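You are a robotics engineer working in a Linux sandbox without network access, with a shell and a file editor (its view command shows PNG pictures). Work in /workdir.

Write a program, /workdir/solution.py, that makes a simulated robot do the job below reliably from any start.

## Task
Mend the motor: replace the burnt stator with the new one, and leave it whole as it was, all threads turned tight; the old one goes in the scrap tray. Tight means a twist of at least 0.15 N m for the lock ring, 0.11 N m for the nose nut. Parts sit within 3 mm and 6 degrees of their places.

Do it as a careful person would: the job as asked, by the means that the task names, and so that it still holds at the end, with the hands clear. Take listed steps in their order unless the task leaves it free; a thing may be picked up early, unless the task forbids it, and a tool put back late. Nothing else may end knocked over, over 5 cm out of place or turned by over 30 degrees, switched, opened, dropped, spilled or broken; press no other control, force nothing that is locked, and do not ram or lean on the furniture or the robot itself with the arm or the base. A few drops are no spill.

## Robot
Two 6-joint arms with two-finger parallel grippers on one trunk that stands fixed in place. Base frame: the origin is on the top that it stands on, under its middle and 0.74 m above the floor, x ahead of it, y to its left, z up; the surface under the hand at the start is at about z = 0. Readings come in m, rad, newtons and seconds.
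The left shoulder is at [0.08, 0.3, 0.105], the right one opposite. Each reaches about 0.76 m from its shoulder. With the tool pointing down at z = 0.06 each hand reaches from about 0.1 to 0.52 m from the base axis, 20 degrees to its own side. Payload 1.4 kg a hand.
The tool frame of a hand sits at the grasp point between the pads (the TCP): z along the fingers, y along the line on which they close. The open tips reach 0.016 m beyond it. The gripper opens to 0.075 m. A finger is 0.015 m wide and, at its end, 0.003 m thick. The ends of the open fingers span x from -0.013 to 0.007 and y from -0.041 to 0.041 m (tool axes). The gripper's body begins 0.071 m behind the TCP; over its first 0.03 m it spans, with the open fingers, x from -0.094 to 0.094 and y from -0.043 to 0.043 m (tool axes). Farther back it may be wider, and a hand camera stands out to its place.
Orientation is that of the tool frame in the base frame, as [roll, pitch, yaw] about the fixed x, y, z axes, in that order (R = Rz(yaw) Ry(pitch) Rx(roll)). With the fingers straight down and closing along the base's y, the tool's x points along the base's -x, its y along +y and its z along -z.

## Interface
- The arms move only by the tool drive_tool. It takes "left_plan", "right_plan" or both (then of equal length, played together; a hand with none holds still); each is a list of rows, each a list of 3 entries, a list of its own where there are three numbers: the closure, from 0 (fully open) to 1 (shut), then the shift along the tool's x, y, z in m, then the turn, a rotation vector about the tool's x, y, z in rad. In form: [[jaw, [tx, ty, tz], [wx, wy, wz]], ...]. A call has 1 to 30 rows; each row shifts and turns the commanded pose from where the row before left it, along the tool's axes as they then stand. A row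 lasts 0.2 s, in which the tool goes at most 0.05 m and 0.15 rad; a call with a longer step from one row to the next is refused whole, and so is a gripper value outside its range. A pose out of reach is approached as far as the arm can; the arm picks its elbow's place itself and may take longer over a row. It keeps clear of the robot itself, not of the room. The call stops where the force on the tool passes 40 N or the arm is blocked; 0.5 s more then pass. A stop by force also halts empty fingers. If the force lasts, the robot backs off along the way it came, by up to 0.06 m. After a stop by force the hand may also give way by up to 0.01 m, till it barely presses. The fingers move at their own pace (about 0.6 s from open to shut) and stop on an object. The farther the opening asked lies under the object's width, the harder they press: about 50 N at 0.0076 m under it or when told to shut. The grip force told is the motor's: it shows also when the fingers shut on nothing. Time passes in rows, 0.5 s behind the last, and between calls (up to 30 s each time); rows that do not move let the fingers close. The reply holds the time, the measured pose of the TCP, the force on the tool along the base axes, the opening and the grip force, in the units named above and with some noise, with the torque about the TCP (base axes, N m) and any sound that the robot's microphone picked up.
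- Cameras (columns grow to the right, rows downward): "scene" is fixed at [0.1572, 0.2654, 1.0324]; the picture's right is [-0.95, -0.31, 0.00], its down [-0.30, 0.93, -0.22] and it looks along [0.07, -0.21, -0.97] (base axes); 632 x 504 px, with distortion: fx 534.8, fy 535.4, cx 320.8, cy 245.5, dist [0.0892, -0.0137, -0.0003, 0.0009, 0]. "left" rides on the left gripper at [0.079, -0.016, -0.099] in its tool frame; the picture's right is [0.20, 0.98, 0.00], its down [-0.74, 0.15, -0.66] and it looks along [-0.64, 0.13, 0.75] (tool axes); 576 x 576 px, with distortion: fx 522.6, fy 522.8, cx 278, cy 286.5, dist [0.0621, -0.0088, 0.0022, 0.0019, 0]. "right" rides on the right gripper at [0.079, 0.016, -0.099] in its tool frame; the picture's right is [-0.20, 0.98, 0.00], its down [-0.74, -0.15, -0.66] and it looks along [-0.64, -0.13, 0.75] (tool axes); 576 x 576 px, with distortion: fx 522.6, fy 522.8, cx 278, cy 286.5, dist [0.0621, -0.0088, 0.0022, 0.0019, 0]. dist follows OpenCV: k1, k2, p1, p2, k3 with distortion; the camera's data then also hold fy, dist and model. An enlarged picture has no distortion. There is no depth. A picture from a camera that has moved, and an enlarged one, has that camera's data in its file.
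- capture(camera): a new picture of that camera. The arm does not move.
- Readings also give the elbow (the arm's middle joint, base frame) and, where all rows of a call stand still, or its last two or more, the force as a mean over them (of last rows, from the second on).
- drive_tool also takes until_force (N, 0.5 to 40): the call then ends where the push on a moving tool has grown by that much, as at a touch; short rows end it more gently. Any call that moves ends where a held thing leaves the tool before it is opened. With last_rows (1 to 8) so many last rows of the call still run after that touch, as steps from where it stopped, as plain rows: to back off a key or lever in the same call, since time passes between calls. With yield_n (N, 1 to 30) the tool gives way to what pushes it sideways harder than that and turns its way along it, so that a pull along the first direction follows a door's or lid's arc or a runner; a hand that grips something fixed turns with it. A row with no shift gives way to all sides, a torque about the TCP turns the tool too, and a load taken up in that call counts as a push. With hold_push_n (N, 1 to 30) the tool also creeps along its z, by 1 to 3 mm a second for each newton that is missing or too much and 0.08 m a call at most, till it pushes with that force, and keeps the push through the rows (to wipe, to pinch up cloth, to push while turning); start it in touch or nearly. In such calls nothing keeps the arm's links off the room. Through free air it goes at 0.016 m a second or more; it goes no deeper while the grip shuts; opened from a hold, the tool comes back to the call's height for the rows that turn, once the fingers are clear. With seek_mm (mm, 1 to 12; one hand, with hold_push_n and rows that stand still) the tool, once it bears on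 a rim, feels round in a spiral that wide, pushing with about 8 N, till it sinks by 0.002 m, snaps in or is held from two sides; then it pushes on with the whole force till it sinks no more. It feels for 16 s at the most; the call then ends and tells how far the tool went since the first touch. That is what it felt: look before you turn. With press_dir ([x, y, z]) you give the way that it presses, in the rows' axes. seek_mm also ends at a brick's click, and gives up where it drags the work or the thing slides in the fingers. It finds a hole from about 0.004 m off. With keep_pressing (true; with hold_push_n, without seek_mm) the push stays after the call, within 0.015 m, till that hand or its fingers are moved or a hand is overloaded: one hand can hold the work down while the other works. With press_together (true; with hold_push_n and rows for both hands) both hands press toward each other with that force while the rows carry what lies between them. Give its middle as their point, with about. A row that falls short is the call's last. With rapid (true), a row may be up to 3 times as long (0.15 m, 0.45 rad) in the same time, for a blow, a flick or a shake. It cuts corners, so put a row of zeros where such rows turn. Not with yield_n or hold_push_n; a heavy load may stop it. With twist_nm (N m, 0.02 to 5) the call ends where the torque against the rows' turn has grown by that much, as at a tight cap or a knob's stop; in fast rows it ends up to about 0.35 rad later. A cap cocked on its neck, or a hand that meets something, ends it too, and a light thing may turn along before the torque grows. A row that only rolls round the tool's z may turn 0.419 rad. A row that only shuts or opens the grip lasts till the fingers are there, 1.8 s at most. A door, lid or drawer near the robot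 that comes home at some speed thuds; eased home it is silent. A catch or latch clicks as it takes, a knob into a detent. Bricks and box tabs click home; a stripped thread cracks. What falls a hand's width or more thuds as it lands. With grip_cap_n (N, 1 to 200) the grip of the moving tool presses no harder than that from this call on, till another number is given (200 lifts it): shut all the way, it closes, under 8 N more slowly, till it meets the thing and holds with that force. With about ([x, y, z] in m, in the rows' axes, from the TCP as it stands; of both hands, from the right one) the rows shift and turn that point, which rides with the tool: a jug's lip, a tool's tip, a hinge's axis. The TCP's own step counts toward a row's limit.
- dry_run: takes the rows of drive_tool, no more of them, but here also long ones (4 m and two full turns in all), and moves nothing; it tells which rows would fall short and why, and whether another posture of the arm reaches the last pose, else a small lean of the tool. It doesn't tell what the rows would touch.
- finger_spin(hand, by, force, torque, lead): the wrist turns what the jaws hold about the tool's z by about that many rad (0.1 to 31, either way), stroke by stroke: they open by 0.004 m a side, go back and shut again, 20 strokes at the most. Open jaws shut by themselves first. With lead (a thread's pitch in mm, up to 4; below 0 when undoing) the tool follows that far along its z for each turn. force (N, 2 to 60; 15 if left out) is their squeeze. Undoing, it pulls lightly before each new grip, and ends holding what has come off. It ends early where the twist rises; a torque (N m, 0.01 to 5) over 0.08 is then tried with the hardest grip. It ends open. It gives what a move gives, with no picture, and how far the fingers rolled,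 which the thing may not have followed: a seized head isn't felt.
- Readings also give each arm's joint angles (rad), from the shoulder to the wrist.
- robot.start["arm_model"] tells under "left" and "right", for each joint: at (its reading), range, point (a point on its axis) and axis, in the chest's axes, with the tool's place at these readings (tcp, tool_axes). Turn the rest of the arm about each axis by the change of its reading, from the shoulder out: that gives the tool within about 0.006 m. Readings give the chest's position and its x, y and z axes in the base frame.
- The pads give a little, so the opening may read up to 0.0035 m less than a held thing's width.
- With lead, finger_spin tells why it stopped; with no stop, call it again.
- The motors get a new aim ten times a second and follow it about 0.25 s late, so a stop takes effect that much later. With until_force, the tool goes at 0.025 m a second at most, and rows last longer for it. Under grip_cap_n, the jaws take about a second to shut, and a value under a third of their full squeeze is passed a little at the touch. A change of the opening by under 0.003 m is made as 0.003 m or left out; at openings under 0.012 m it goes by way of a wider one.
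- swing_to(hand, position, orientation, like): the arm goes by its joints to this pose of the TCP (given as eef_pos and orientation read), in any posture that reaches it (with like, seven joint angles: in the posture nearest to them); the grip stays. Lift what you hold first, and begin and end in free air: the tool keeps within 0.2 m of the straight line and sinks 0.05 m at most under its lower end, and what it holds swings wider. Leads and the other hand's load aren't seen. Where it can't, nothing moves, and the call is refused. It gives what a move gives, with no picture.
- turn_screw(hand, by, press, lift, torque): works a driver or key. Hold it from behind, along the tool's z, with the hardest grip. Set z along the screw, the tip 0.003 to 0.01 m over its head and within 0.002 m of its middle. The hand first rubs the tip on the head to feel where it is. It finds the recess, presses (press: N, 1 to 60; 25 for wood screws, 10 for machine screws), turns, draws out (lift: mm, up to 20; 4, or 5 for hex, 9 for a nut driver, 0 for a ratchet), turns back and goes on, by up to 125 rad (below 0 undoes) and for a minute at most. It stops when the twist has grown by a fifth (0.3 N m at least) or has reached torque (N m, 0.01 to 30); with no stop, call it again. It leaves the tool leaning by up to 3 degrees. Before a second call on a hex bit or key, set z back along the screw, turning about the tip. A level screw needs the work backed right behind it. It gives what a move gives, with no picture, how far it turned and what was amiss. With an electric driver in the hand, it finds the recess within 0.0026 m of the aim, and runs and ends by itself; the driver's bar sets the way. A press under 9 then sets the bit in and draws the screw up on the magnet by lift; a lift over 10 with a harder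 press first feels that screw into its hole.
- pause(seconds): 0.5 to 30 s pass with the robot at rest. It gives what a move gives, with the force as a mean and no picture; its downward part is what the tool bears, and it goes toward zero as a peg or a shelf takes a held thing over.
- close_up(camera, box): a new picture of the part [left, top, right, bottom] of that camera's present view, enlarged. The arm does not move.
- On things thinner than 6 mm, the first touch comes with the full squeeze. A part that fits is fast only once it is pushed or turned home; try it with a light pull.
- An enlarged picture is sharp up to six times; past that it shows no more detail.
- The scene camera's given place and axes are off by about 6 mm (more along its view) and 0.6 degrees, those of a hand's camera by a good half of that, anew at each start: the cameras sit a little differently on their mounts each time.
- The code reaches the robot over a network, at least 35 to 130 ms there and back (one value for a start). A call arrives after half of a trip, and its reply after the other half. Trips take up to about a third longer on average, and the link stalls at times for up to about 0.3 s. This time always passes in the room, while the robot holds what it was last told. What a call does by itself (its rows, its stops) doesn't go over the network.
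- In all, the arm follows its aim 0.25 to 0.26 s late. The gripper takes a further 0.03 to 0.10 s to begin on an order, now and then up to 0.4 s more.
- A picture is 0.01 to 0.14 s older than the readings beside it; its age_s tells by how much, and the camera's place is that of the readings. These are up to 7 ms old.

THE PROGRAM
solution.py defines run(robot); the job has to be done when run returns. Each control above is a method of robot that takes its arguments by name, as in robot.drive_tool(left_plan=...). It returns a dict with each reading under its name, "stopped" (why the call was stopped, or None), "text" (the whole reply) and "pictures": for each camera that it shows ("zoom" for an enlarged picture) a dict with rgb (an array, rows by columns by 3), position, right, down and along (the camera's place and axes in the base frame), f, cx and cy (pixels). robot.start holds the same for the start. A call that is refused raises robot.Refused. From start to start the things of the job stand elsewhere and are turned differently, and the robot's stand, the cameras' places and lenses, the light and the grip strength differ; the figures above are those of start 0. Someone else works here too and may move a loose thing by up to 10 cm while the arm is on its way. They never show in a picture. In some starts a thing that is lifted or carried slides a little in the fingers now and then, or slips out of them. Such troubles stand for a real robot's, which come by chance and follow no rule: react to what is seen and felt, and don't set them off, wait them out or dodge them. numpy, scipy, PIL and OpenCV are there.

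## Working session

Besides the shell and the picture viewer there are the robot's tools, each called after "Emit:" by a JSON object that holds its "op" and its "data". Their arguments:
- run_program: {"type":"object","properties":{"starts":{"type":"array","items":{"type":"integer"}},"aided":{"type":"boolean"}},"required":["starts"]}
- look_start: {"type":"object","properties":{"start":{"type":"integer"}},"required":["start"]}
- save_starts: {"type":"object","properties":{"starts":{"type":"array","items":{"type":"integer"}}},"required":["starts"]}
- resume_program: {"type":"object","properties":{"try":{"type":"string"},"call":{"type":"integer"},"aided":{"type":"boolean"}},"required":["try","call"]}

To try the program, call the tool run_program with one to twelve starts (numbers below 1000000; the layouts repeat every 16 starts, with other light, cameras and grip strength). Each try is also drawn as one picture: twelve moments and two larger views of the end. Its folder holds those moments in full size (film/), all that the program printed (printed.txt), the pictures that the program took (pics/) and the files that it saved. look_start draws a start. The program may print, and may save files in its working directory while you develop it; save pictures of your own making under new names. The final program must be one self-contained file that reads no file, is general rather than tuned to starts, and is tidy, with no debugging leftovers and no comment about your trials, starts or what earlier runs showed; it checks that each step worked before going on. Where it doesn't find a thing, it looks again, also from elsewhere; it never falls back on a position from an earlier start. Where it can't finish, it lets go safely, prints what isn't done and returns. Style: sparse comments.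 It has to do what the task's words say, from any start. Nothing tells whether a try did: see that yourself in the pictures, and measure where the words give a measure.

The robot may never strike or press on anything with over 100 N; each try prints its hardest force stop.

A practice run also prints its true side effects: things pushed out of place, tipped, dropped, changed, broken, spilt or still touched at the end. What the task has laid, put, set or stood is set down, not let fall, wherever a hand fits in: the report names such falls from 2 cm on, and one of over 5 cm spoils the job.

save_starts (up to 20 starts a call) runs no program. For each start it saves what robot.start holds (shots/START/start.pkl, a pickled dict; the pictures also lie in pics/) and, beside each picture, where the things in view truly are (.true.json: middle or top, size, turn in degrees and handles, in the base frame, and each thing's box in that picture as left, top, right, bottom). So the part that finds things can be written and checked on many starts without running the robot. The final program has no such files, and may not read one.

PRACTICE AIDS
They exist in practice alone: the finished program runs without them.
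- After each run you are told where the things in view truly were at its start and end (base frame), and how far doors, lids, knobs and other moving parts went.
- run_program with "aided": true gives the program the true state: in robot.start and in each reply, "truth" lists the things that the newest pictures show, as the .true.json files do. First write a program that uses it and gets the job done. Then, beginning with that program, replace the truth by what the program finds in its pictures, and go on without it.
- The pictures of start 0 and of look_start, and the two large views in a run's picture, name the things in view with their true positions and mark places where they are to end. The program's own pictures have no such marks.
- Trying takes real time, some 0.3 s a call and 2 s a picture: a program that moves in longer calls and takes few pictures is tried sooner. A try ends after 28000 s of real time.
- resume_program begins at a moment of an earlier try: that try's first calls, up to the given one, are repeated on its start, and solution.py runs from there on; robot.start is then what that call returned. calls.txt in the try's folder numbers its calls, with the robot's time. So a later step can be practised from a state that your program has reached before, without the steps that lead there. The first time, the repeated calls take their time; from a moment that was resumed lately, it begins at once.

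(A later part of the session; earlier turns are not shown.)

```bash
cd /workdir && wc -l src/*.py && cat src/10_base.py src/20_plate.py
```

```text
   313 src/10_base.py
   142 src/20_plate.py
   217 src/25_parts.py
   289 src/30_hand.py
   660 src/40_job.py
   159 src/dev_tail.py
    57 src/exp1.py
    29 src/exp2.py
    28 src/exp3.py
    52 src/exp4.py
    36 src/exp5.py
    24 src/exp6.py
    64 src/exp7.py
     7 src/exp8.py
    19 src/exp9.py
    89 src/expb.py
  2185 total
"""Mend the motor: strip the shaft, swap the stator, rebuild the stack and tighten both threads."""
import cv2
import numpy as np
from scipy import ndimage
from scipy.optimize import least_squares
from scipy.spatial.transform import Rotation

MM = 1e-3
DEG = np.pi / 180
X, Y, UP = np.eye(3)
DOWN = np.diag([-1.0, 1.0, -1.0])


class Mishap(Exception):
    """A step went wrong and may be tried again."""


class Trouble(Exception):
    """The job cannot go on."""


# ---------------------------------------------------------------- geometry

def norm(v, axis=None):
    return np.linalg.norm(v, axis=axis)


def first(pair):
    return pair[0]


def turn(w):
    return cv2.Rodrigues(np.array(w, float))[0]


def rotvec(R):
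    return Rotation.from_matrix(R).as_rotvec()


def wrap(angle, period=2 * np.pi):
    return (angle + period / 2) % period - period / 2


def frame(p=(0, 0, 0), R=np.eye(3)):
    T = np.eye(4)
    T[:3, :3], T[:3, 3] = R, p
    return T


def inverse(T):
    return frame(-T[:3, :3].T @ T[:3, 3], T[:3, :3].T)


def apply(T, points):
    return np.asarray(points) @ T[:3, :3].T + T[:3, 3]


def nudged(T, d):
    """T shifted by d[:3] and turned about its own origin by d[3:], both along the outer axes."""
    return frame(T[:3, 3] + d[:3], turn(d[3:]) @ T[:3, :3])


def shifted(T, d):
    return frame(T[:3, 3] + d, T[:3, :3])


def gap(A, B):
    """The nudge that takes B to A."""
    return np.r_[A[:3, 3] - B[:3, 3], rotvec(A[:3, :3] @ B[:3, :3].T)]


def flat(xy, yaw=0.0, z=0.0):
    return frame([xy[0], xy[1], z], turn(UP * yaw))


def hand_down(xy, z, yaw, lean=0.0):
    """Tool pose with the fingers down; the camera looks out along yaw, and lean tips the fingers that way."""
    return frame([xy[0], xy[1], z], turn(UP * yaw) @ turn(Y * -lean) @ DOWN)


def hand_yaw(T):
    return np.arctan2(T[1, 1], T[0, 1]) - np.pi / 2


def heading(yaw):
    return np.array([np.cos(yaw), np.sin(yaw)])


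def bearing(v):
    return np.arctan2(v[1], v[0])


def beyond(points, half, radius=0.0):
    """Distance of points outside a rounded rectangle about the origin, below zero inside it."""
    d = abs(points[..., :2]) - half
    return norm(np.maximum(d, 0), -1) + np.minimum(d.max(-1), 0) - radius


def jacobian(f, x, step=1e-5):
    y = f(x)
    return np.array([(f(x + step * e) - y) / step for e in np.eye(len(x))]).T


class Chain:
    """Kinematics of the left arm."""
    JOINTS = [0, 1, 3, 4, 5, 6]

    def __init__(self, start):
        model = start['arm_model']['left']
        chest = np.array(start['chest position'])
        self.at, self.range, points, axes = (np.array(model[k])[self.JOINTS] for k in ('at', 'range', 'point', 'axis'))
        self.points = points + chest
        self.axes = axes / norm(axes, 1)[:, None]
        self.tool = frame(model['tcp'] + chest, turn(rotvec(np.array(model['tool_axes']).T)))
        self.base = self.points[0, :2]

    def forward(self, q):
        """Tool pose, and a point on and the direction of each joint's axis."""
        R, t, points, axes = np.eye(3), np.zeros(3), [], []
        for point, axis, angle in zip(self.points, self.axes, q - self.at):
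            points.append(R @ point + t)
            axes.append(R @ axis)
            R = R @ turn(axis * angle)
            t = points[-1] - R @ point
        return frame(t, R) @ self.tool, np.array(points), np.array(axes)

    def solve(self, T):
        q = self.at.copy()
        az = bearing(T[:2, 3] - self.base)
        q[0] = az * self.axes[0, 2]
        q[5] = wrap(hand_yaw(T) - az) * self.axes[5, 2]
        for _ in range(30):
            now, points, axes = self.forward(q)
            error = gap(T, now)
            if abs(error).max() < 1e-4:
                return q
            J = np.vstack([np.cross(axes, now[:3, 3] - points).T, axes.T])
            step = np.linalg.solve(J.T @ J + 1e-5 * np.eye(6), J.T @ error)
            q += step * min(1, 0.4 / abs(step).max())
        return None

    def margin(self, T):
        """How far the tightest joint is from its end at this pose; below zero it is out of reach."""
        q = self.solve(T)
        return -1.0 if q is None else min((q - self.range[:, 0]).min(), (self.range[:, 1] - q).min())


# ---------------------------------------------------------------- pictures

class View:
    """A picture with its camera, its colours balanced on the green mat."""
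    MAT = np.array([102, 136, 116], np.float32)

    def __init__(self, picture, gain=None):
        rgb = picture['rgb'].astype(np.float32)
        mat = rgb[::4, ::4][is_mat(rgb[::4, ::4])]
        if len(mat) > (50 if gain is None else 2500):
            gain = self.MAT / np.percentile(mat, 60, axis=0).astype(np.float32)
        self.gain = np.ones(3, np.float32) if gain is None else gain
        self.rgb = rgb * self.gain
        self.size = np.array(self.rgb.shape[1::-1])
        self.f = np.array([picture['f'], picture.get('fy', picture['f'])])
        self.c = np.array([picture['cx'], picture['cy']])
        self.k = np.array(picture.get('dist', np.zeros(5)), float)
        axes = np.array([picture['right'], picture['down'], picture['along']], float).T
        self.pose = self.given = frame(picture['position'], turn(rotvec(axes)))
        self.hidden = np.zeros(self.rgb.shape[:2], bool)

    def project(self, points, pose=None):
        pose = self.pose if pose is None else pose
        local = (points - pose[:3, 3]) @ pose[:3, :3]
        depth = np.maximum(local[..., 2], 1e-3)
        x, y = local[..., 0] / depth, local[..., 1] / depth
        r, k = np.minimum(x * x + y * y, 2.0), self.k
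        g = 1 + r * (k[0] + r * (k[1] + r * k[4]))
        return np.stack([x * g + 2 * k[2] * x * y + k[3] * (r + 2 * x * x),
                         y * g + 2 * k[3] * x * y + k[2] * (r + 2 * y * y)], -1) * self.f + self.c

    def rays(self, pixels):
        K = np.array([[self.f[0], 0, self.c[0]], [0, self.f[1], self.c[1]], [0, 0, 1]])
        pixels = np.array(pixels, float)
        xy = cv2.undistortPoints(pixels.reshape(-1, 1, 2), K, self.k).reshape(pixels.shape)
        return np.concatenate([xy, np.ones_like(xy[..., :1])], -1) @ self.pose[:3, :3].T

    def on_level(self, pixels, z):
        rays, eye = self.rays(pixels), self.pose[:3, 3]
        return eye + rays * ((z - eye[2]) / np.minimum(rays[..., 2:], -1e-3))

    def inside(self, pixels, border=0):
        return ((pixels >= border) & (pixels <= self.size - 1 - border)).all(-1)

    def sample(self, pixels, image=None):
        """Interpolated values at the pixels, NaN outside the picture."""
        image = self.rgb if image is None else image
        at = [pixels[..., 1], pixels[..., 0]]
        if image.ndim == 2:
            return ndimage.map_coordinates(image.astype(np.float32), at, order=1, cval=np.nan)
        return np.stack([ndimage.map_coordinates(image[..., i], at, order=1, cval=np.nan) for i in range(3)], -1)


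def tints(rgb):
    """Red against green, green against blue, and brightness."""
    r, g, b = (rgb[..., i] + 4 for i in range(3))
    return (r - g) / (r + g), (g - b) / (g + b), (r + g + b) / 3


def is_mat(rgb):
    rg, gb, _ = tints(rgb)
    return (rg < -0.07) & (gb > 0.025)


def is_navy(rgb):
    rg, gb, _ = tints(rgb)
    return (gb < -0.055) & (gb > -0.2) & (rg < -0.04)


def is_copper(rgb):
    rg, gb, level = tints(rgb)
    return (rg > 0.14) & (gb > 0.15) & (level > 45)


def is_brass(rgb):
    rg, gb, _ = tints(rgb)
    return (rg > -0.03) & (rg < 0.2) & (gb > 0.28)


def is_red(rgb):
    rg, gb, _ = tints(rgb)
    return (rg > 0.3) & (gb < 0.15)


def is_blue(rgb):
    return tints(rgb)[1] < -0.2


def is_grey(rgb):
    rg, gb, level = tints(rgb)
    return (abs(rg) < 0.05) & (abs(gb) < 0.055) & (level > 85)


def is_dark(rgb):
    rg, gb, level = tints(rgb)
    return (rg < 0.12) & (gb > -0.08) & (level < 70)


def paper_or_mat(rgb):
    rg, gb, level = tints(rgb)
    return 1.0 * ((abs(rg) < 0.04) & (gb > 0) & (level > 130)) - is_mat(rgb)


def navy_or_mat(rgb):
    return 2.0 * is_navy(rgb) - is_mat(rgb)


def normals_in_picture(view, points, tangents, outward, pose=None):
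    at = view.project(points, pose)
    along = view.project(points + tangents * 1e-4, pose) - at
    across = along[:, ::-1] * [1, -1] / np.maximum(norm(along, 1), 1e-9)[:, None]
    side = ((view.project(points + outward * 1e-4, pose) - at) * across).sum(1)
    return at, across * np.where(side < 0, -1, 1)[:, None]


# ---------------------------------------------------------------- things as patches of colour on the table

CELL = 2 * MM


def cells(reach):
    steps = np.arange(-round(reach / CELL), round(reach / CELL) + 1) * CELL
    return np.stack(np.meshgrid(steps, steps, 0, indexing='ij'), -1)[:, :, 0]


def laid_flat(views, colour, points):
    """For a grid of points: the share of the views that show the colour there, and whether any shows the place."""
    hits, seen = np.zeros((2, *points.shape[:2]), np.float32)
    for view in views:
        pixels = np.clip(view.project(points), -9, 9999).astype(np.float32)
        hits += cv2.remap(np.float32(colour(view.rgb) * ~view.hidden), pixels, None, cv2.INTER_LINEAR)
        seen += cv2.remap(np.float32(~view.hidden), pixels, None, cv2.INTER_LINEAR)
    return hits / np.maximum(seen, 1), np.minimum(seen, 1)


class Patch:
    """A rounded rectangle of one colour at some height, with other colours round it."""

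    def __init__(self, colour, level, half, radius=0.0, blur=0.0, least=0.3, open_back=False):
        self.colour, self.level, self.least = colour, level, least
        self.half, self.radius, self.blur, self.open_back = np.array(half, float), radius, blur, open_back
        self.span = norm(self.half) + radius + blur + 12 * MM

    def find(self, views, centre, reach, yaws=(0.0,), floor=0.0, count=1):
        """Up to count poses within reach of centre, the best match first."""
        grid = cells(reach + self.span) + np.r_[centre, floor + self.level]
        hits, seen = laid_flat(views, self.colour, grid)
        scores = []
        for yaw in yaws:
            local = cells(self.span) @ turn(UP * yaw)
            out = beyond(local, self.half, self.radius)
            around = (out > self.blur) & (out < self.blur + 12 * MM) & ~(self.open_back & (local[..., 1] > self.half[1]))
            inner, outer = ([cv2.filter2D(image, -1, np.float32(zone / zone.sum())) for image in (hits, seen)]
                            for zone in (out < 0, around))
            scores.append(inner[0] / np.maximum(inner[1], 0.6) - outer[0] / np.maximum(outer[1], 0.3))
        best = np.max(scores, 0) * (norm(grid[..., :2] - centre, 2) <= reach)
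        found = []
        while len(found) < count and best.max() > self.least:
            at = np.unravel_index(best.argmax(), best.shape)
            found.append(flat(grid[at], yaws[np.argmax([score[at] for score in scores])], floor))
            best[norm(grid - grid[at], 2) < self.span] = 0
        return found


HALF_TURN = np.arange(0, 180, 4) * DEG
LEAFLET = Patch(paper_or_mat, 0.0, (0.21, 0.012), least=0.9, open_back=True)

# ---------------------------------------------------------------- the motor's plate

PLATE = np.array([75, 50, 7]) * MM
PLATE_PATCH = Patch(navy_or_mat, 4 * MM, PLATE[:2], least=1.0)
BEVEL = 1.5 * MM
SCREWS = np.array([[x, y, 8.1] for x in (-64, 64) for y in (-39, 39)]) * MM


def plate_outline(eye):
    """Points of the plate's silhouette as seen from eye, with their tangents and outward directions."""
    rows = []
    for axis, count in ((0, 33), (1, 49)):
        tangent = np.eye(3)[1 - axis]
        for out in np.eye(3)[axis] * [[1], [-1]]:
            half = PLATE[axis] - BEVEL
            edge = out * half + UP * (BEVEL if eye @ out > half else PLATE[2] - BEVEL)
            normal = np.cross(tangent, edge - eye)
            normal *= np.sign(normal @ out) / norm(normal)
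            for s in np.linspace(-1, 1, count) * (PLATE[1 - axis] - 6 * MM):
                rows.append((edge + normal * BEVEL + tangent * s, tangent, normal))
    return np.array(rows).transpose(1, 0, 2)


def plate_near(view, guess):
    """The pose near guess at which the plate's outline best parts navy from mat."""
    grid = cells(0.16) + guess[:3, 3] + UP * 4 * MM
    contrast = laid_flat([view], navy_or_mat, grid)[0]
    turns, scores = [turn(UP * yaw) @ guess[:3, :3] for yaw in np.arange(-1.57, 1.57, 0.03)], []
    for R in turns:
        out = beyond(cells(0.1) @ R, PLATE[:2])
        inner, outer = (out < 0) & (out > -5 * MM), (out > 0) & (out < 5 * MM)
        scores.append(cv2.filter2D(contrast, -1, np.float32(inner / inner.sum() - outer / outer.sum()))[50:-50, 50:-50])
    best, row, column = np.unravel_index(np.argmax(scores), np.shape(scores))
    return frame(grid[row + 50, column + 50] * [1, 1, 0], turns[best])


def plate_edges(view, camera, reach):
    """Navy-to-mat crossings within reach pixels of the expected outline: model points, pixels, normals."""
    eye = camera[:3, 3]
    points, tangents, outward = plate_outline(eye)
    sight = points + (eye - points) * np.linspace(0, 0.12 / eye[2], 13)[:, None, None]
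    free = norm(sight[..., :2], 2).min(0) > 22 * MM
    points, tangents, outward = points[free], tangents[free], outward[free]
    at, across = normals_in_picture(view, points, tangents, outward, camera)
    steps = np.arange(-reach - 5, reach + 5.01, 0.5)
    rgb = view.sample(at[:, None] + across[:, None] * steps[:, None])
    navy, mat, level = is_navy(rgb), is_mat(rgb), rgb[..., 1] - rgb[..., 2]
    hits = []
    for i in range(len(points)):
        rising = np.flatnonzero((level[i, 9:-11] < 0) & (level[i, 10:-10] >= 0)) + 9
        rising = [j for j in rising if navy[i, j - 9:j - 4].mean() > 0.7 and mat[i, j + 6:j + 11].mean() > 0.7]
        if rising:
            j = min(rising, key=lambda j: abs(steps[j]))
            low, high = level[i, j - 8:j - 4].mean(), level[i, j + 5:j + 9].mean()
            s = steps[j + 5] - 0.25 - 0.5 * np.sum((level[i, j - 4:j + 5] - low) / (high - low))
            if np.isfinite(s):
                hits.append(np.r_[points[i], at[i] + across[i] * s, across[i]])
    return np.array(hits).reshape(-1, 7)


def plate_screws(view, camera, reach):
    """Bright screw heads on navy near their expected places: model points and pixels."""
    hits = []
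    for screw, at in zip(SCREWS, view.project(SCREWS, camera)):
        radius = 4 * MM * view.f[0] / norm(screw - camera[:3, 3])
        half = int(radius + reach + 4)
        if not view.inside(at, half + 1):
            continue
        x, y = at.astype(int) - half
        patch = view.rgb[y:y + 2 * half, x:x + 2 * half]
        red = patch[..., 0] - np.percentile(patch[..., 0], 30)
        labels, count = ndimage.label(ndimage.binary_fill_holes(red > 0.4 * red.max()))
        for blob in (labels == i + 1 for i in range(count)):
            around = ndimage.binary_dilation(blob, iterations=4) & ~ndimage.binary_dilation(blob, iterations=2)
            whole = blob[1:-1, 1:-1].sum() == blob.sum()
            if whole and 0.4 < blob.sum() / (np.pi * radius ** 2) < 1.3 and is_navy(patch[around]).mean() > 0.95:
                weight = np.clip(red / (0.6 * red[blob].mean()), 0, 1) * ndimage.binary_dilation(blob)
                weight[ndimage.binary_erosion(blob)] = 1
                hits.append(np.r_[screw, np.array(ndimage.center_of_mass(weight))[::-1] + [x, y]])
                break
    return np.array(hits).reshape(-1, 5)


def fit_plate(view, camera, covariance, start, reaches):
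    """Refine the camera's pose over the plate. Gives the nudge and its covariance, or None."""
    whiten = np.linalg.inv(np.linalg.cholesky(covariance))
    d = start
    for reach in reaches:
        edges, screws = (find(view, nudged(camera, d), reach) for find in (plate_edges, plate_screws))
        if len(edges) < 12:
            return None

        def misses(d):
            pose = nudged(camera, d)
            return np.r_[((view.project(edges[:, :3], pose) - edges[:, 3:5]) * edges[:, 5:]).sum(1),
                         2 * (view.project(screws[:, :3], pose) - screws[:, 3:]).ravel()]

        for scale in (reach / 2, reach / 4, reach / 8, reach / 8):
            miss, J = misses(d), jacobian(misses, d)
            weight = 1 / (1 + (miss / scale) ** 2) / 0.6 ** 2
            information = (J.T * weight) @ J + whiten.T @ whiten
            d = d - np.linalg.solve(information, (J.T * weight) @ miss + whiten.T @ whiten @ d)
    good = abs(misses(d)) < 0.7
    sides = (abs(edges[good[:len(edges)], :2]) > PLATE[:2] - 3 * MM).sum(0) + 2 * good[len(edges):].sum()
    if good.mean() < 0.75 or reaches[0] > 12 and sides.min() < 8:
        return None
    return d, np.linalg.inv(information)


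# ---------------------------------------------------------------- the fingers in the hand's camera

def tip_marks(width):
    return np.array([[5 * MM, -width / 2 - 1.8 * MM, 15.5 * MM], [5 * MM, width / 2 + 1.55 * MM, 15.5 * MM]])


def find_tip(view, near):
    """Middle of the last 150 square pixels of a finger against bare mat, or None."""
    x, y = near.astype(int) - [35, 40]
    patch = view.rgb[y:y + 80, x:x + 70]
    green = patch[..., 1] - patch[..., 0]
    mat, finger = np.median(green[:8]), np.percentile(green[-10:], 10)
    if mat - finger < 10:
        return None
    cover = np.clip((mat - green) / (mat - finger), 0, 1)
    labels, count = ndimage.label(cover > 0.5)
    shape = labels == np.bincount(labels[-1], minlength=count + 1)[1:].argmax() + 1
    rest = ~ndimage.binary_dilation(shape, iterations=3)
    if shape[0].any() or not 600 < shape.sum() < 2600 or is_mat(patch[rest]).mean() < 0.98:
        return None
    cover *= ndimage.binary_dilation(shape, iterations=2)
    cover[ndimage.binary_erosion(shape, iterations=2)] = 1
    rows = cover.sum(1)
    share = np.clip((150 - np.cumsum(rows) + rows) / np.maximum(rows, 1e-6), 0, 1)
    return np.array(ndimage.center_of_mass(cover * share[:, None]))[::-1] + [x, y]


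def agreed(points):
    """The mean of the largest group of pixels that agree, or None if no two do."""
    points = np.array([point for point in points if point is not None]).reshape(-1, 2)
    near = norm(points[:, None] - points, 2) < 0.8
    return points[near[near.sum(1).argmax()]].mean(0) if near.sum() > len(points) else None
```

```bash
cd /workdir && cat src/25_parts.py
```

```text
# ---------------------------------------------------------------- the loose parts

def circle(count):
    return np.c_[heading(np.linspace(0, 2 * np.pi, count, endpoint=False)).T, np.zeros(count)]


class Kind:
    """A part that is round about its z axis. Its section is given in mm, from the foot of the bore outward."""
    turns = 0
    two_way = False

    def __init__(self, name, colour, section, corners, seat, mouth=88, tips=2.5):
        self.name, self.colour, self.section = name, colour, np.array(section, float) * MM
        self.radius, self.height = self.section.max(0)
        # Heights of its foot when it is home and when its bore meets the shaft, and of the fingertips over its foot there.
        self.seat, self.mouth, self.tips = seat * MM, mouth * MM, tips * MM
        self.patch = Patch(colour, 0.6 * self.height, (0, 0), self.radius, 0.4 * self.height, 0.15)
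        self.rims = np.vstack([(circle(int(np.clip(4 * r, 24, 60))) * r + UP * z) * MM for r, z in corners])
        self.walls = np.array([np.r_[a + (b - a) * share, b - a] for a, b in zip(self.section, self.section[1:]) if b[1] > a[1]
                               for share in np.arange(0.5, np.ceil(norm(b - a) / (1.5 * MM))) / np.ceil(norm(b - a) / (1.5 * MM))])
        self.solid = np.zeros((400, 400), np.uint8)
        cv2.fillPoly(self.solid, [np.round(self.section * 1e4).astype(np.int32) + 1], 1)
        self.solid = cv2.erode(self.solid, np.ones((3, 3), np.uint8))

    def contour(self, eye):
        """Points and tangents of the edges that show from eye, all in the part's frame."""
        r, z, dr, dz = self.walls.T
        cosine = (dz * r + dr * (eye[2] - z)) / (dz * norm(eye[:2]) + 1e-12)
        r, z, dr, dz, cosine = np.c_[self.walls, cosine][abs(cosine) < 1].T[:, :, None]
        points, tangents = [self.rims], [np.cross(UP, self.rims)]
        for side in (-1, 1):
            angle = bearing(eye) + side * np.arccos(cosine)
            out = X * np.cos(angle) + Y * np.sin(angle)
            points.append(out * r + UP * z)
            tangents.append(np.cross(out * dz - UP * dr, eye - points[-1]))
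        points, tangents = np.vstack(points), np.vstack(tangents)
        sight = (eye - points) / norm(eye - points, 1)[:, None]
        way = points + sight * np.geomspace(0.5 * MM, 0.06, 40)[:, None, None]
        r, z = (np.clip(v * 1e4 + 1.5, 0, 399).astype(int) for v in (norm(way[..., :2], 2), way[..., 2]))
        shows = ~self.solid[z, r].any(0)
        return points[shows], tangents[shows] / norm(tangents[shows], 1)[:, None]


def middle(kind, pose):
    return apply(pose, UP * kind.height / 2)


def lowest(kind, pose):
    rise = min(abs(pose[2, 2]), 1.0)
    return pose[2, 3] + (kind.section @ [-np.sqrt(1 - rise ** 2), pose[2, 2]]).min()


def covered(view, section, pose):
    """The pixels that a round thing of this section takes up."""
    points = apply(pose, np.vstack([circle(20) * r + UP * z for r, z in section]))
    local = apply(inverse(view.pose), points)
    corners = view.project(points[norm(local[:, :2], 1) < 1.4 * local[:, 2]]).astype(np.int32)
    mask = np.zeros(view.hidden.shape, np.uint8)
    return (cv2.fillConvexPoly(mask, cv2.convexHull(corners), 1) if len(corners) else mask) > 0


def colour_share(view, kind, pose):
    inside = covered(view, kind.section, pose) & ~view.hidden
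    return kind.colour(view.rgb[inside]).sum() / (inside.sum() + 1)


def collar(name, colour, bore, radius, height, chamfer=0.8, **fit):
    half = np.array([(bore, chamfer), (bore + chamfer, 0), (radius - 0.33, 0), (radius, 0.33)])
    section = np.vstack([half, half[::-1] * [1, -1] + [0, height]])
    kind = Kind(name, colour, section, section, **fit)
    kind.two_way = True
    return kind


def stator(name, colour):
    half = np.array([(7.75, 1), (8.75, 0), (11.75, 0), (11.75, 2.2), (20.6, 2.2)])
    section = np.vstack([half, half[::-1] * [1, -1] + [0, 14]])
    kind = Kind(name, colour, section, np.delete(section, [3, 6], 0), seat=22, mouth=46)
    kind.two_way = True
    return kind


DOME = [(11.57 * r, 24.8 - 10.75 * r ** 2.8) for r in np.linspace(1, 0, 24)]
CAN = [(4.25, 31.5), (23, 31.5), (23, 0), (27, 0), (27, 31.3), (27, 35.7), (26.65, 36), (5.25, 36), (4.25, 35)]
NUT = Kind('nose nut', is_grey, [(0, 12), (4, 12), (4, 0), (11.8, 0), (11.8, 14)] + DOME, [(4, 0), (11.8, 0), DOME[0]], seat=78, tips=4)
WASHER = collar('propeller washer', is_blue, 4.25, 12.45, 8, seat=70, tips=3)
PROPELLER = collar('propeller', is_grey, 4.25, 11.95, 10, seat=60)
BELL = Kind('rotor bell', is_dark, CAN, CAN, seat=23, mouth=56.5, tips=10)
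SPACER = collar('brass spacer', is_brass, 4.25, 8, 8.1, seat=46, tips=1.5)
RING = collar('lock ring', is_red, 7.8, 13.97, 9, chamfer=1, seat=36, mouth=46)
OLD, NEW = stator('burnt stator', is_dark), stator('new stator', is_copper)
BASE = collar('base', is_dark, 7, 25.5, 22, seat=0)
PROPELLER.patch = Patch(is_grey, 5 * MM, (0.11, 0), 9 * MM, 5 * MM)
NUT.turns, NUT.twist = 6, 0.11
RING.turns, RING.twist = 3, 0.15
PITCH = 1.25 * MM
SHAFT_TIP, SLEEVE_TOP = 88 * MM, 46 * MM
TRAY = Patch(is_red, 18 * MM, (0.056, 0.036), 8 * MM, 4 * MM, 0.5)

FINGER = np.array([[(6.5, 3.5, 16.5), (7, 5, 0), (8, 30, -62)], [(-4.5, 3.5, 16.5), (-18, 5, 0), (-75, 30, -62)]]) * MM


def hand_mask(view, seat, width):
    """The pixels of a hand camera's picture that the gripper covers."""
    mask = np.zeros(view.size[::-1], np.uint8)
    pieces = [np.array([(x, y, z) for x in (-0.07, 0.012) for y in (-0.05, 0.05) for z in (-0.062, -0.08)])]
    for corners in (FINGER[:, :2].reshape(-1, 3), FINGER[:, 1:].reshape(-1, 3)):
        piece = np.vstack([corners, corners * [1, 0, 1] - Y * 0.3 * MM]) + Y * width / 2
        pieces += [piece, piece * [1, -1, 1]]
    for piece in pieces:
        cv2.fillConvexPoly(mask, cv2.convexHull(view.project(piece, seat).astype(np.int32)), 1)
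    return mask > 0


def hand_points(width):
    """Points on the outside of the gripper, in the tool frame."""
    finger = np.vstack([np.linspace(a, b, 8) for edge in FINGER for a, b in zip(edge, edge[1:])]) + Y * width / 2
    body = np.mgrid[-94:94:13j, -45:45:7j, -71:-70].reshape(3, -1).T
    rail = np.mgrid[-94:115:14j, -80:80:11j, -101:-162:-60].reshape(3, -1).T
    return np.vstack([finger, finger * [1, -1, 1], body * MM, rail * MM])


def lattice(u, v, reach, step=MM):
    """Shifts in the plane of u and v."""
    grid = np.mgrid[-reach:reach + step / 2:step, -reach:reach + step / 2:step].reshape(2, -1).T
    return grid[norm(grid, 1) <= reach * 1.1] @ np.array([u, v])


class Edges:
    """Colour edges of a view, for matching the parts' contours."""
    BINS, FAINT = 12, 0.035

    def __init__(self, view):
        self.view = view
        self.tone = cv2.GaussianBlur(np.log(view.rgb + 25), (0, 0), 0.7)
        gx, gy = (cv2.Sobel(self.tone, cv2.CV_32F, *order) / 8 for order in ((1, 0), (0, 1)))
        xx, yy, xy = (gx * gx).sum(2), (gy * gy).sum(2), (gx * gy).sum(2)
        strength = np.clip(np.sqrt(xx + yy) / self.FAINT - 0.3, 0, 1) * ~view.hidden
        angle = np.arctan2(2 * xy, xx - yy) / 2
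        maps = (strength * (abs(wrap(angle - i * np.pi / self.BINS, np.pi)) < 0.27) for i in range(self.BINS))
        self.maps = np.array([cv2.blur(cv2.dilate(np.float32(m), np.ones((3, 3))), (3, 3)) for m in maps])

    def contour(self, kind, pose):
        points, tangents = kind.contour(apply(inverse(pose), self.view.pose[:3, 3]))
        world, tangents = apply(pose, points), tangents @ pose[:3, :3].T
        at, across = normals_in_picture(self.view, world, tangents, tangents)
        return points, at, across

    def search(self, kind, pose, shifts):
        """The score and the pose of the best shift."""
        view = self.view
        points, _, across = (v[::2] for v in self.contour(kind, pose))
        pixels = view.project(apply(pose, points) + shifts[:, None])
        x, y = np.clip(np.round(pixels), 0, view.size - 1).astype(int).transpose(2, 0, 1)
        shows = view.inside(pixels) & ~view.hidden[y, x]
        bins = np.round(bearing(across.T) / np.pi * self.BINS).astype(int) % self.BINS
        scores = (self.maps[bins, y, x] * shows).sum(1) / np.maximum(shows.sum(1), 0.7 * len(points))
        return scores.max(), shifted(pose, shifts[scores.argmax()])

    def refine(self, kind, pose, spread, axes):
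        """Fit the contour to the edges; spread bounds shift and turn along the axes. Gives match and pose."""
        view, d = self.view, np.zeros(6)

        def placed(d):
            return nudged(pose, np.r_[axes @ (d * spread)[:3], axes @ (d * spread)[3:]])

        for reach in (4, 3, 2, 1.5, 1.5):
            points, at, across = self.contour(kind, placed(d))
            steps = np.arange(-int(2 * reach) - 2, int(2 * reach) + 2.1) / 2
            line = at[:, None] + across[:, None] * steps[:, None]
            shows = view.sample(line[:, [0, len(steps) // 2, -1]], view.hidden).sum(1) == 0
            points, at, across, line = points[shows], at[shows], across[shows], line[shows]
            if len(points) < 20:
                return 0.0, pose
            tone = view.sample(line, self.tone)
            slope = norm(tone[:, 2:] - tone[:, :-2], 2)
            left, peak, right = slope[:, :-2], slope[:, 1:-1], slope[:, 2:]
            worth = np.minimum(peak / self.FAINT, 3) * (peak >= left) * (peak > right)
            pick = np.arange(len(points)), (worth * np.exp(-(steps[2:-2] / reach) ** 2)).argmax(1)
            bend = np.minimum(left + right - 2 * peak, -1e-9)[pick]
            found = at + across * (steps[2:-2][pick[1]] + np.clip((left - right)[pick] / bend / 4, -0.5, 0.5))[:, None]
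            sure = np.clip(worth[pick] - 0.3, 0, 1)

            def misses(d):
                return ((view.project(apply(placed(d), points)) - found) * across).sum(1)

            for _ in range(2):
                miss, J = misses(d), jacobian(misses, d, 1e-3)
                weight = sure / (1 + (miss / (0.4 * reach)) ** 2) / 1.5 ** 2
                d = d - np.linalg.solve((J.T * weight) @ J + np.eye(6), (J.T * weight) @ miss + d)
        close = abs(misses(d)) < 1
        return (sure * close).sum() / max(len(points), 0.6 * len(shows)), placed(d)

    def fit(self, kind, poses, shifts, spread, axes=np.eye(3)):
        """The match and the pose of the part, near one of the poses."""
        rough = sorted((self.search(kind, pose, shifts) for pose in poses), key=first, reverse=True)
        return max((self.refine(kind, pose, np.array(spread), axes) for _, pose in rough[:3]), key=first)

    def sharpen(self, kind, pose, spread, axes=np.eye(3), depth=5):
        """The match and the pose of a part whose place in this enlarged picture is nearly known."""
        ray = (middle(kind, pose) - self.view.pose[:3, 3]) / norm(middle(kind, pose) - self.view.pose[:3, 3])
        shifts = lattice(*self.view.pose[:3, :2].T, MM, 0.2 * MM) + ray * np.arange(-depth, depth + 1)[:, None, None] * MM
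        return self.fit(kind, [pose], shifts.reshape(-1, 3), spread, axes)

    def lying(self, kind, spot):
        """The match and the pose of a part that rests near spot: upright, aslant or on its side."""
        shifts = lattice(X, Y, 25 * MM if kind is PROPELLER else 10 * MM)
        match, pose = self.fit(kind, [shifted(spot, UP * z) for z in (-3 * MM, 0, 3 * MM)], shifts, [3 * MM] * 3 + [0.01] * 3)
        if match > 0.5 or kind is PROPELLER:
            return match, pose
        rounds = [turn(UP * yaw) for yaw in np.arange(0, 360, 20) * DEG]
        others = [frame(spot[:3, 3] + UP * z, R @ turn(Y * tilt)) @ frame(UP * -kind.height / 2)
                  for tilt, z in ((0.3, kind.height / 2 + 0.3 * kind.radius), (np.pi / 2, kind.radius)) for R in rounds]
        other = self.fit(kind, others, shifts, [3 * MM] * 3 + [0.08, 0.08, 0.15])
        return other if other[0] > 1.2 * match else (match, pose)
```

```bash
cd /workdir && cat src/30_hand.py
```

```text
# ---------------------------------------------------------------- the left hand

OPEN = 75 * MM
TIP = 16 * MM
CRUISE = 0.135
CREEP = 1.1 * MM


def tool_pose(reply):
    return frame(reply['left_eef_pos'], Rotation.from_euler('xyz', reply['left_orientation']).as_matrix())


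def grip_pose(xy, z, yaw, lean):
    """Tool pose with the fingertips' lowest corner at height z and the upright through xy between the pads."""
    x = MM + 7 * MM * np.clip(lean, -0.45, 0.45)
    corner = 6 * MM if lean > 0 else -4 * MM
    T = hand_down((0, 0), 0, yaw, lean)
    return shifted(T, np.r_[xy, z + (corner - x) * np.sin(lean)] - apply(T, [x, 0, TIP]))


def backed(T, rise):
    """T drawn back along the fingers until it is higher by rise."""
    return shifted(T, T[:3, 2] * rise / T[2, 2])


class Hand:
    """Drives the left hand in true coordinates.

    A Kalman filter learns from the pictures how the true pose differs from the readings: joint offsets, sag,
    the camera's seat, and a local rest that fades as the hand travels. It holds the motor's place too.
    """
    OFFSET, SAG, SEAT, MOTOR = slice(0, 6), slice(6, 9), slice(9, 15), slice(15, 18)
    LOCAL, SHIFT = slice(18, 24), slice(24, 27)
    SPREAD = np.r_[[0.035] * 5, 0.05, [0.03] * 3, [3 * MM] * 3, [0.006] * 3, 0.03, 0.03, 0.1,
                   [0.8 * MM] * 3, [0.002] * 3, [6 * MM] * 3]
    PLAY = 0.002
    LAG = np.array([2 * MM] * 3 + [0.012] * 3)

    def __init__(self, robot):
        self.robot = robot
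        self.chain = Chain(robot.start)
        self.state = np.zeros(len(self.SPREAD))
        # Joint offsets mostly turn the tool: in the middle of the workspace their shift is trimmed away.
        middle, points, axes = self.chain.forward(self.chain.solve(hand_down((0.3, 0.2), 0.08, -0.4)))
        mix = np.eye(len(self.SPREAD))
        mix[self.SHIFT, self.OFFSET] = -np.cross(axes, middle[:3, 3] - points).T
        self.cov = mix @ np.diag(self.SPREAD ** 2) @ mix.T
        self.gain = None
        self.read = self.aim = tool_pose(robot.start)
        self.swivel = robot.start['left_joint angles'][0]
        self.mount = inverse(self.read) @ View(robot.start['pictures']['left']).given
        self.jaw = 0.0
        self.held = self.hold = None
        self.take(robot.start)

    def take(self, reply):
        before, self.read = self.read, tool_pose(reply)
        self.q = np.array(reply['left_joint angles'])[Chain.JOINTS]
        self.swivel = np.clip(self.swivel, self.q[0] - self.PLAY, self.q[0] + self.PLAY)
        self.width, self.twist = reply['left_grip_width'], reply['left_torque'][2]
        moved = gap(self.read, before)
        keep = np.ones(len(self.state))
        keep[self.LOCAL] = np.exp(-(norm(moved[:3]) + 0.1 * norm(moved[3:])) / 0.15)
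        self.state *= keep
        self.cov = self.cov * np.outer(keep, keep) + np.diag((1 - keep ** 2) * self.SPREAD ** 2)
        return reply

    def corrected(self, read, q, state, play=0.0):
        ideal, points, _ = self.chain.forward(q)
        dq = state[self.OFFSET].copy()
        dq[0] += play
        dq[1:4] += state[self.SAG] * (norm(points[4, :2] - points[1:4, :2], 1) - [0.3, 0.25, 0.04])
        bent = self.chain.forward(q + dq)[0] @ inverse(ideal) @ read
        return nudged(shifted(bent, state[self.SHIFT]), state[self.LOCAL])

    @property
    def pose(self):
        return self.corrected(self.read, self.q, self.state, self.swivel - self.q[0])

    @property
    def motor(self):
        x, y, yaw = self.state[self.MOTOR]
        return flat((x, y), yaw)

    def seat(self, state):
        """The camera's pose in the tool frame."""
        return nudged(self.mount, state[self.SEAT])

    def as_read(self, T):
        """The reading at which the tool truly stands at T."""
        read = T
        for _ in range(2):
            q = self.chain.solve(read)
            if q is None:
                break
            read = read @ inverse(self.corrected(read, q, self.state)) @ T
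        return read

    def margin(self, T):
        return self.chain.margin(self.as_read(T))

    def azimuth(self, xy):
        return bearing(xy[:2] - self.chain.base)

    # -- seeing

    def camera(self, view, state):
        return self.corrected(view.given @ inverse(self.mount), view.q, state, view.play) @ self.seat(state)

    def look(self, box=None):
        reply = self.robot.close_up(camera='left', box=box) if box else self.robot.capture(camera='left')
        view = View(reply['pictures']['zoom' if box else 'left'], self.gain)
        self.gain = view.gain
        view.q, view.play = self.q, self.swivel - self.q[0]
        view.pose = self.camera(view, self.state)
        view.hidden = hand_mask(view, self.seat(self.state), self.width)
        return view

    def zoom(self, view, kind, pose):
        """An enlarged picture of a part that shows in this view."""
        centre = middle(kind, pose)
        half = np.clip((np.hypot(kind.radius, kind.height / 2) + 3 * MM) * view.f[0] / norm(centre - view.pose[:3, 3]), 60, 250)
        at = np.clip(view.project(centre), half, view.size - half)
        return self.look(np.r_[at - half, at + half].astype(int).tolist())

    def learn_seat(self, views):
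        """Update the filter from where the open fingertips show."""
        marks, view = tip_marks(self.width), views[0]
        tips = [agreed(find_tip(view, at) for view in views) for at in view.project(marks, self.mount)]
        if any(tip is None for tip in tips):
            return False

        def misses(state):
            return (view.project(marks, self.seat(state)) - tips).ravel()

        state = self.state
        for _ in range(3):
            H = jacobian(misses, state)
            gain = self.cov @ H.T @ np.linalg.inv(H @ self.cov @ H.T + 0.4 ** 2 * np.eye(4))
            state = self.state - gain @ (misses(state) + H @ (self.state - state))
        if abs(misses(state)).max() > 1.5 or norm(state[self.SEAT][:3]) > 14 * MM:
            return False
        self.state, self.cov = state, self.cov - gain @ H @ self.cov
        return True

    def learn_plate(self, view, rough=False):
        """Update the filter from the motor's plate in this picture."""
        def over_plate(state):
            x, y, yaw = state[self.MOTOR]
            return inverse(flat((x, y), yaw)) @ self.camera(view, state)

        camera = over_plate(self.state)
        H = jacobian(lambda state: gap(over_plate(state), camera), self.state)
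        prior = H @ self.cov @ H.T + np.diag([0.15 * MM] * 3 + [0.0005] * 3) ** 2
        fit = None if rough else fit_plate(view, camera, prior, np.zeros(6), (12, 6, 4))
        if not fit:
            start = gap(inverse(plate_near(view, self.motor)) @ self.camera(view, self.state), camera)
            fit = fit_plate(view, camera, prior, start, (24, 12, 6, 4))
        if not fit or fit[0] @ np.linalg.solve(prior, fit[0]) > 80:
            return False
        gain = self.cov @ H.T @ np.linalg.inv(prior)
        seen, state = nudged(camera, fit[0]), self.state + gain @ fit[0]
        self.state = state + gain @ (gap(seen, over_plate(state)) - (fit[0] - H @ gain @ fit[0]))
        self.cov = self.cov - gain @ (prior - fit[1]) @ gain.T
        view.pose = self.camera(view, self.state)
        return True

    # -- moving

    def rows(self, poses):
        steps = (inverse(a) @ b for a, b in zip(poses, poses[1:]))
        return [[self.jaw, step[:3, 3].round(7).tolist(), rotvec(step[:3, :3]).round(7).tolist()] for step in steps]

    def drive(self, aims, step=0.035, swing=0.148, rest=0, **options):
        """Take the commanded pose through the aims, given as readings. True if the twist asked for ended it."""
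        poses = [self.aim]
        for aim in aims:
            start, d = poses[-1], gap(aim, poses[-1])
            count = int(np.ceil(max(norm(d[:3]) / step, norm(d[3:]) / swing, 1e-3)))
            poses += [nudged(start, d * (i + 1) / count) for i in range(count)]
        poses += poses[-1:] * rest
        for index in range(0, len(poses) - 1, 30):
            part = poses[index:index + 31]
            reply = self.take(self.robot.drive_tool(left_plan=self.rows(part), **options))
            stop, short = reply['stopped'], any('out of reach' in key for key in reply)
            self.aim = self.read if stop or short else part[-1]
            if self.held and not self.grips(self.held):
                self.held = None
                raise Mishap('the part slipped out of the fingers')
            if stop and 'twist_nm' in options and 'torque' in stop:
                return True
            if stop or norm(gap(self.aim, part[-1])[:3]) > 8 * MM:
                raise Mishap(stop or 'out of reach')
        return False

    def eased(self, T):
        """The reading for T, tipped outward if the wrist cannot bend that far."""
        read = self.as_read(T)
        across = np.cross(np.r_[heading(self.azimuth(T[:3, 3])), 0], UP)
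        tipped = (nudged(read, np.r_[0, 0, 0, across * angle]) for angle in np.arange(0, 0.7, 0.04))
        return next((pose for pose in tipped if self.chain.margin(pose) > 0.04), read)

    def move(self, *targets, **options):
        """Go through free air along true poses."""
        self.drive([self.eased(T) for T in targets], **options)
        self.aim = nudged(self.read, np.clip(gap(self.aim, self.read), -self.LAG, self.LAG))

    def shift(self, d, **options):
        """Shift the commanded pose, and tell how far the tool has risen."""
        before = self.pose[2, 3]
        self.drive([shifted(self.aim, d)], **options)
        return self.pose[2, 3] - before

    def come_down(self, target, heights):
        """Descend on a true pose in stages; each takes out the error that the joints' friction has left."""
        for height in heights:
            error = gap(shifted(target, UP * height), self.pose)
            self.drive([nudged(self.aim, error * [1, 1, 1, 0.7, 0.7, 0.7])], step=0.008)

    def stance(self, T):
        """Position, roll against the arm's bearing, and the two tilts of a pose."""
        tilt = np.cross(-UP, T[:3, 2])
        tilt *= np.arcsin(norm(tilt)) / max(norm(tilt), 1e-9)
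        yaw = hand_yaw(turn(-tilt) @ T[:3, :3])
        return np.r_[T[:3, 3], wrap(yaw - self.azimuth(T[:3, 3])), (turn(UP * -yaw) @ tilt)[:2]]

    def route(self, goal):
        """Poses that lead up, across and down to goal. The hand turns only well away from the robot's own posts."""
        base = self.chain.base

        def outward(s, least, az):
            return np.r_[base + max(norm(s[:2] - base), least) * heading(az), s[2:]]

        ends = [self.stance(T) for T in (self.pose, goal)]
        high = [np.r_[s[:2], max(s[2], CRUISE), s[3:]] for s in ends]
        free = [outward(s, 0.19, max(self.azimuth(s), -1.1 if norm(s[:2] - base) < 0.34 else -2)) for s in high]
        close = norm((ends[1] - ends[0])[:2]) < 0.025 and norm((ends[1] - ends[0])[3:]) < 0.1
        keys = ends if close else [ends[0], high[0], free[0], free[1], high[1], ends[1]]
        poses = []
        for a, b in zip(keys, keys[1:]):
            count = int(np.ceil(max(norm((b - a)[:3]) / 0.033, norm((b - a)[3:]) / 0.135) - 0.03))
            for s in np.linspace(a, b, count + 1)[1:]:
                s = outward(s, 0.19, self.azimuth(s)) if a is free[0] else s
                poses.append(frame(s[:3], turn(UP * (s[3] + self.azimuth(s))) @ turn([s[4], s[5], 0]) @ DOWN))
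        return poses[:-1] + [goal]

    def travel(self, goal):
        self.move(*self.route(goal))

    def can_reach(self, goal):
        """Whether the arm can get to goal, with some room to correct it there."""
        route = self.route(goal)
        route = route[::-(len(route) // 24 + 1)][::-1] + [shifted(goal, d * 4 * MM) for d in (X, Y, -X, -Y)]
        reply = self.robot.dry_run(left_plan=self.rows([self.aim] + [self.eased(T) for T in route]))
        return not any('fall short' in key for key in reply)

    # -- gripping

    def grips(self, kind):
        return -3.5 * MM < self.width - 2 * kind.radius < 1.5 * MM

    def open(self, width):
        self.held, self.jaw = None, float(np.clip(1 - width / OPEN, 0, 1))
        self.drive([self.aim])

    def shut(self, kind, pose, force):
        """Close on a part that stands at pose."""
        self.jaw = 1.0
        self.shift(UP * CREEP, grip_cap_n=force)
        if not self.grips(kind):
            raise Mishap('the fingers missed the ' + kind.name)
        self.held, self.hold = kind, inverse(self.pose) @ pose
        self.hold[1, 3] = 0

    @property
    def lean(self):
        """The lean at which the held part stands upright."""
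        return np.arctan2(-self.hold[0, 2], -self.hold[2, 2])

    @property
    def foot(self):
        return (self.pose @ self.hold)[2, 3]

    def carry_pose(self, xy, z, yaw):
        """Tool pose at which the held part stands upright with its foot at xy and z."""
        T = hand_down((0, 0), 0, yaw, self.lean)
        return shifted(T, np.r_[xy, z] - apply(T, self.hold[:3, 3]))
```

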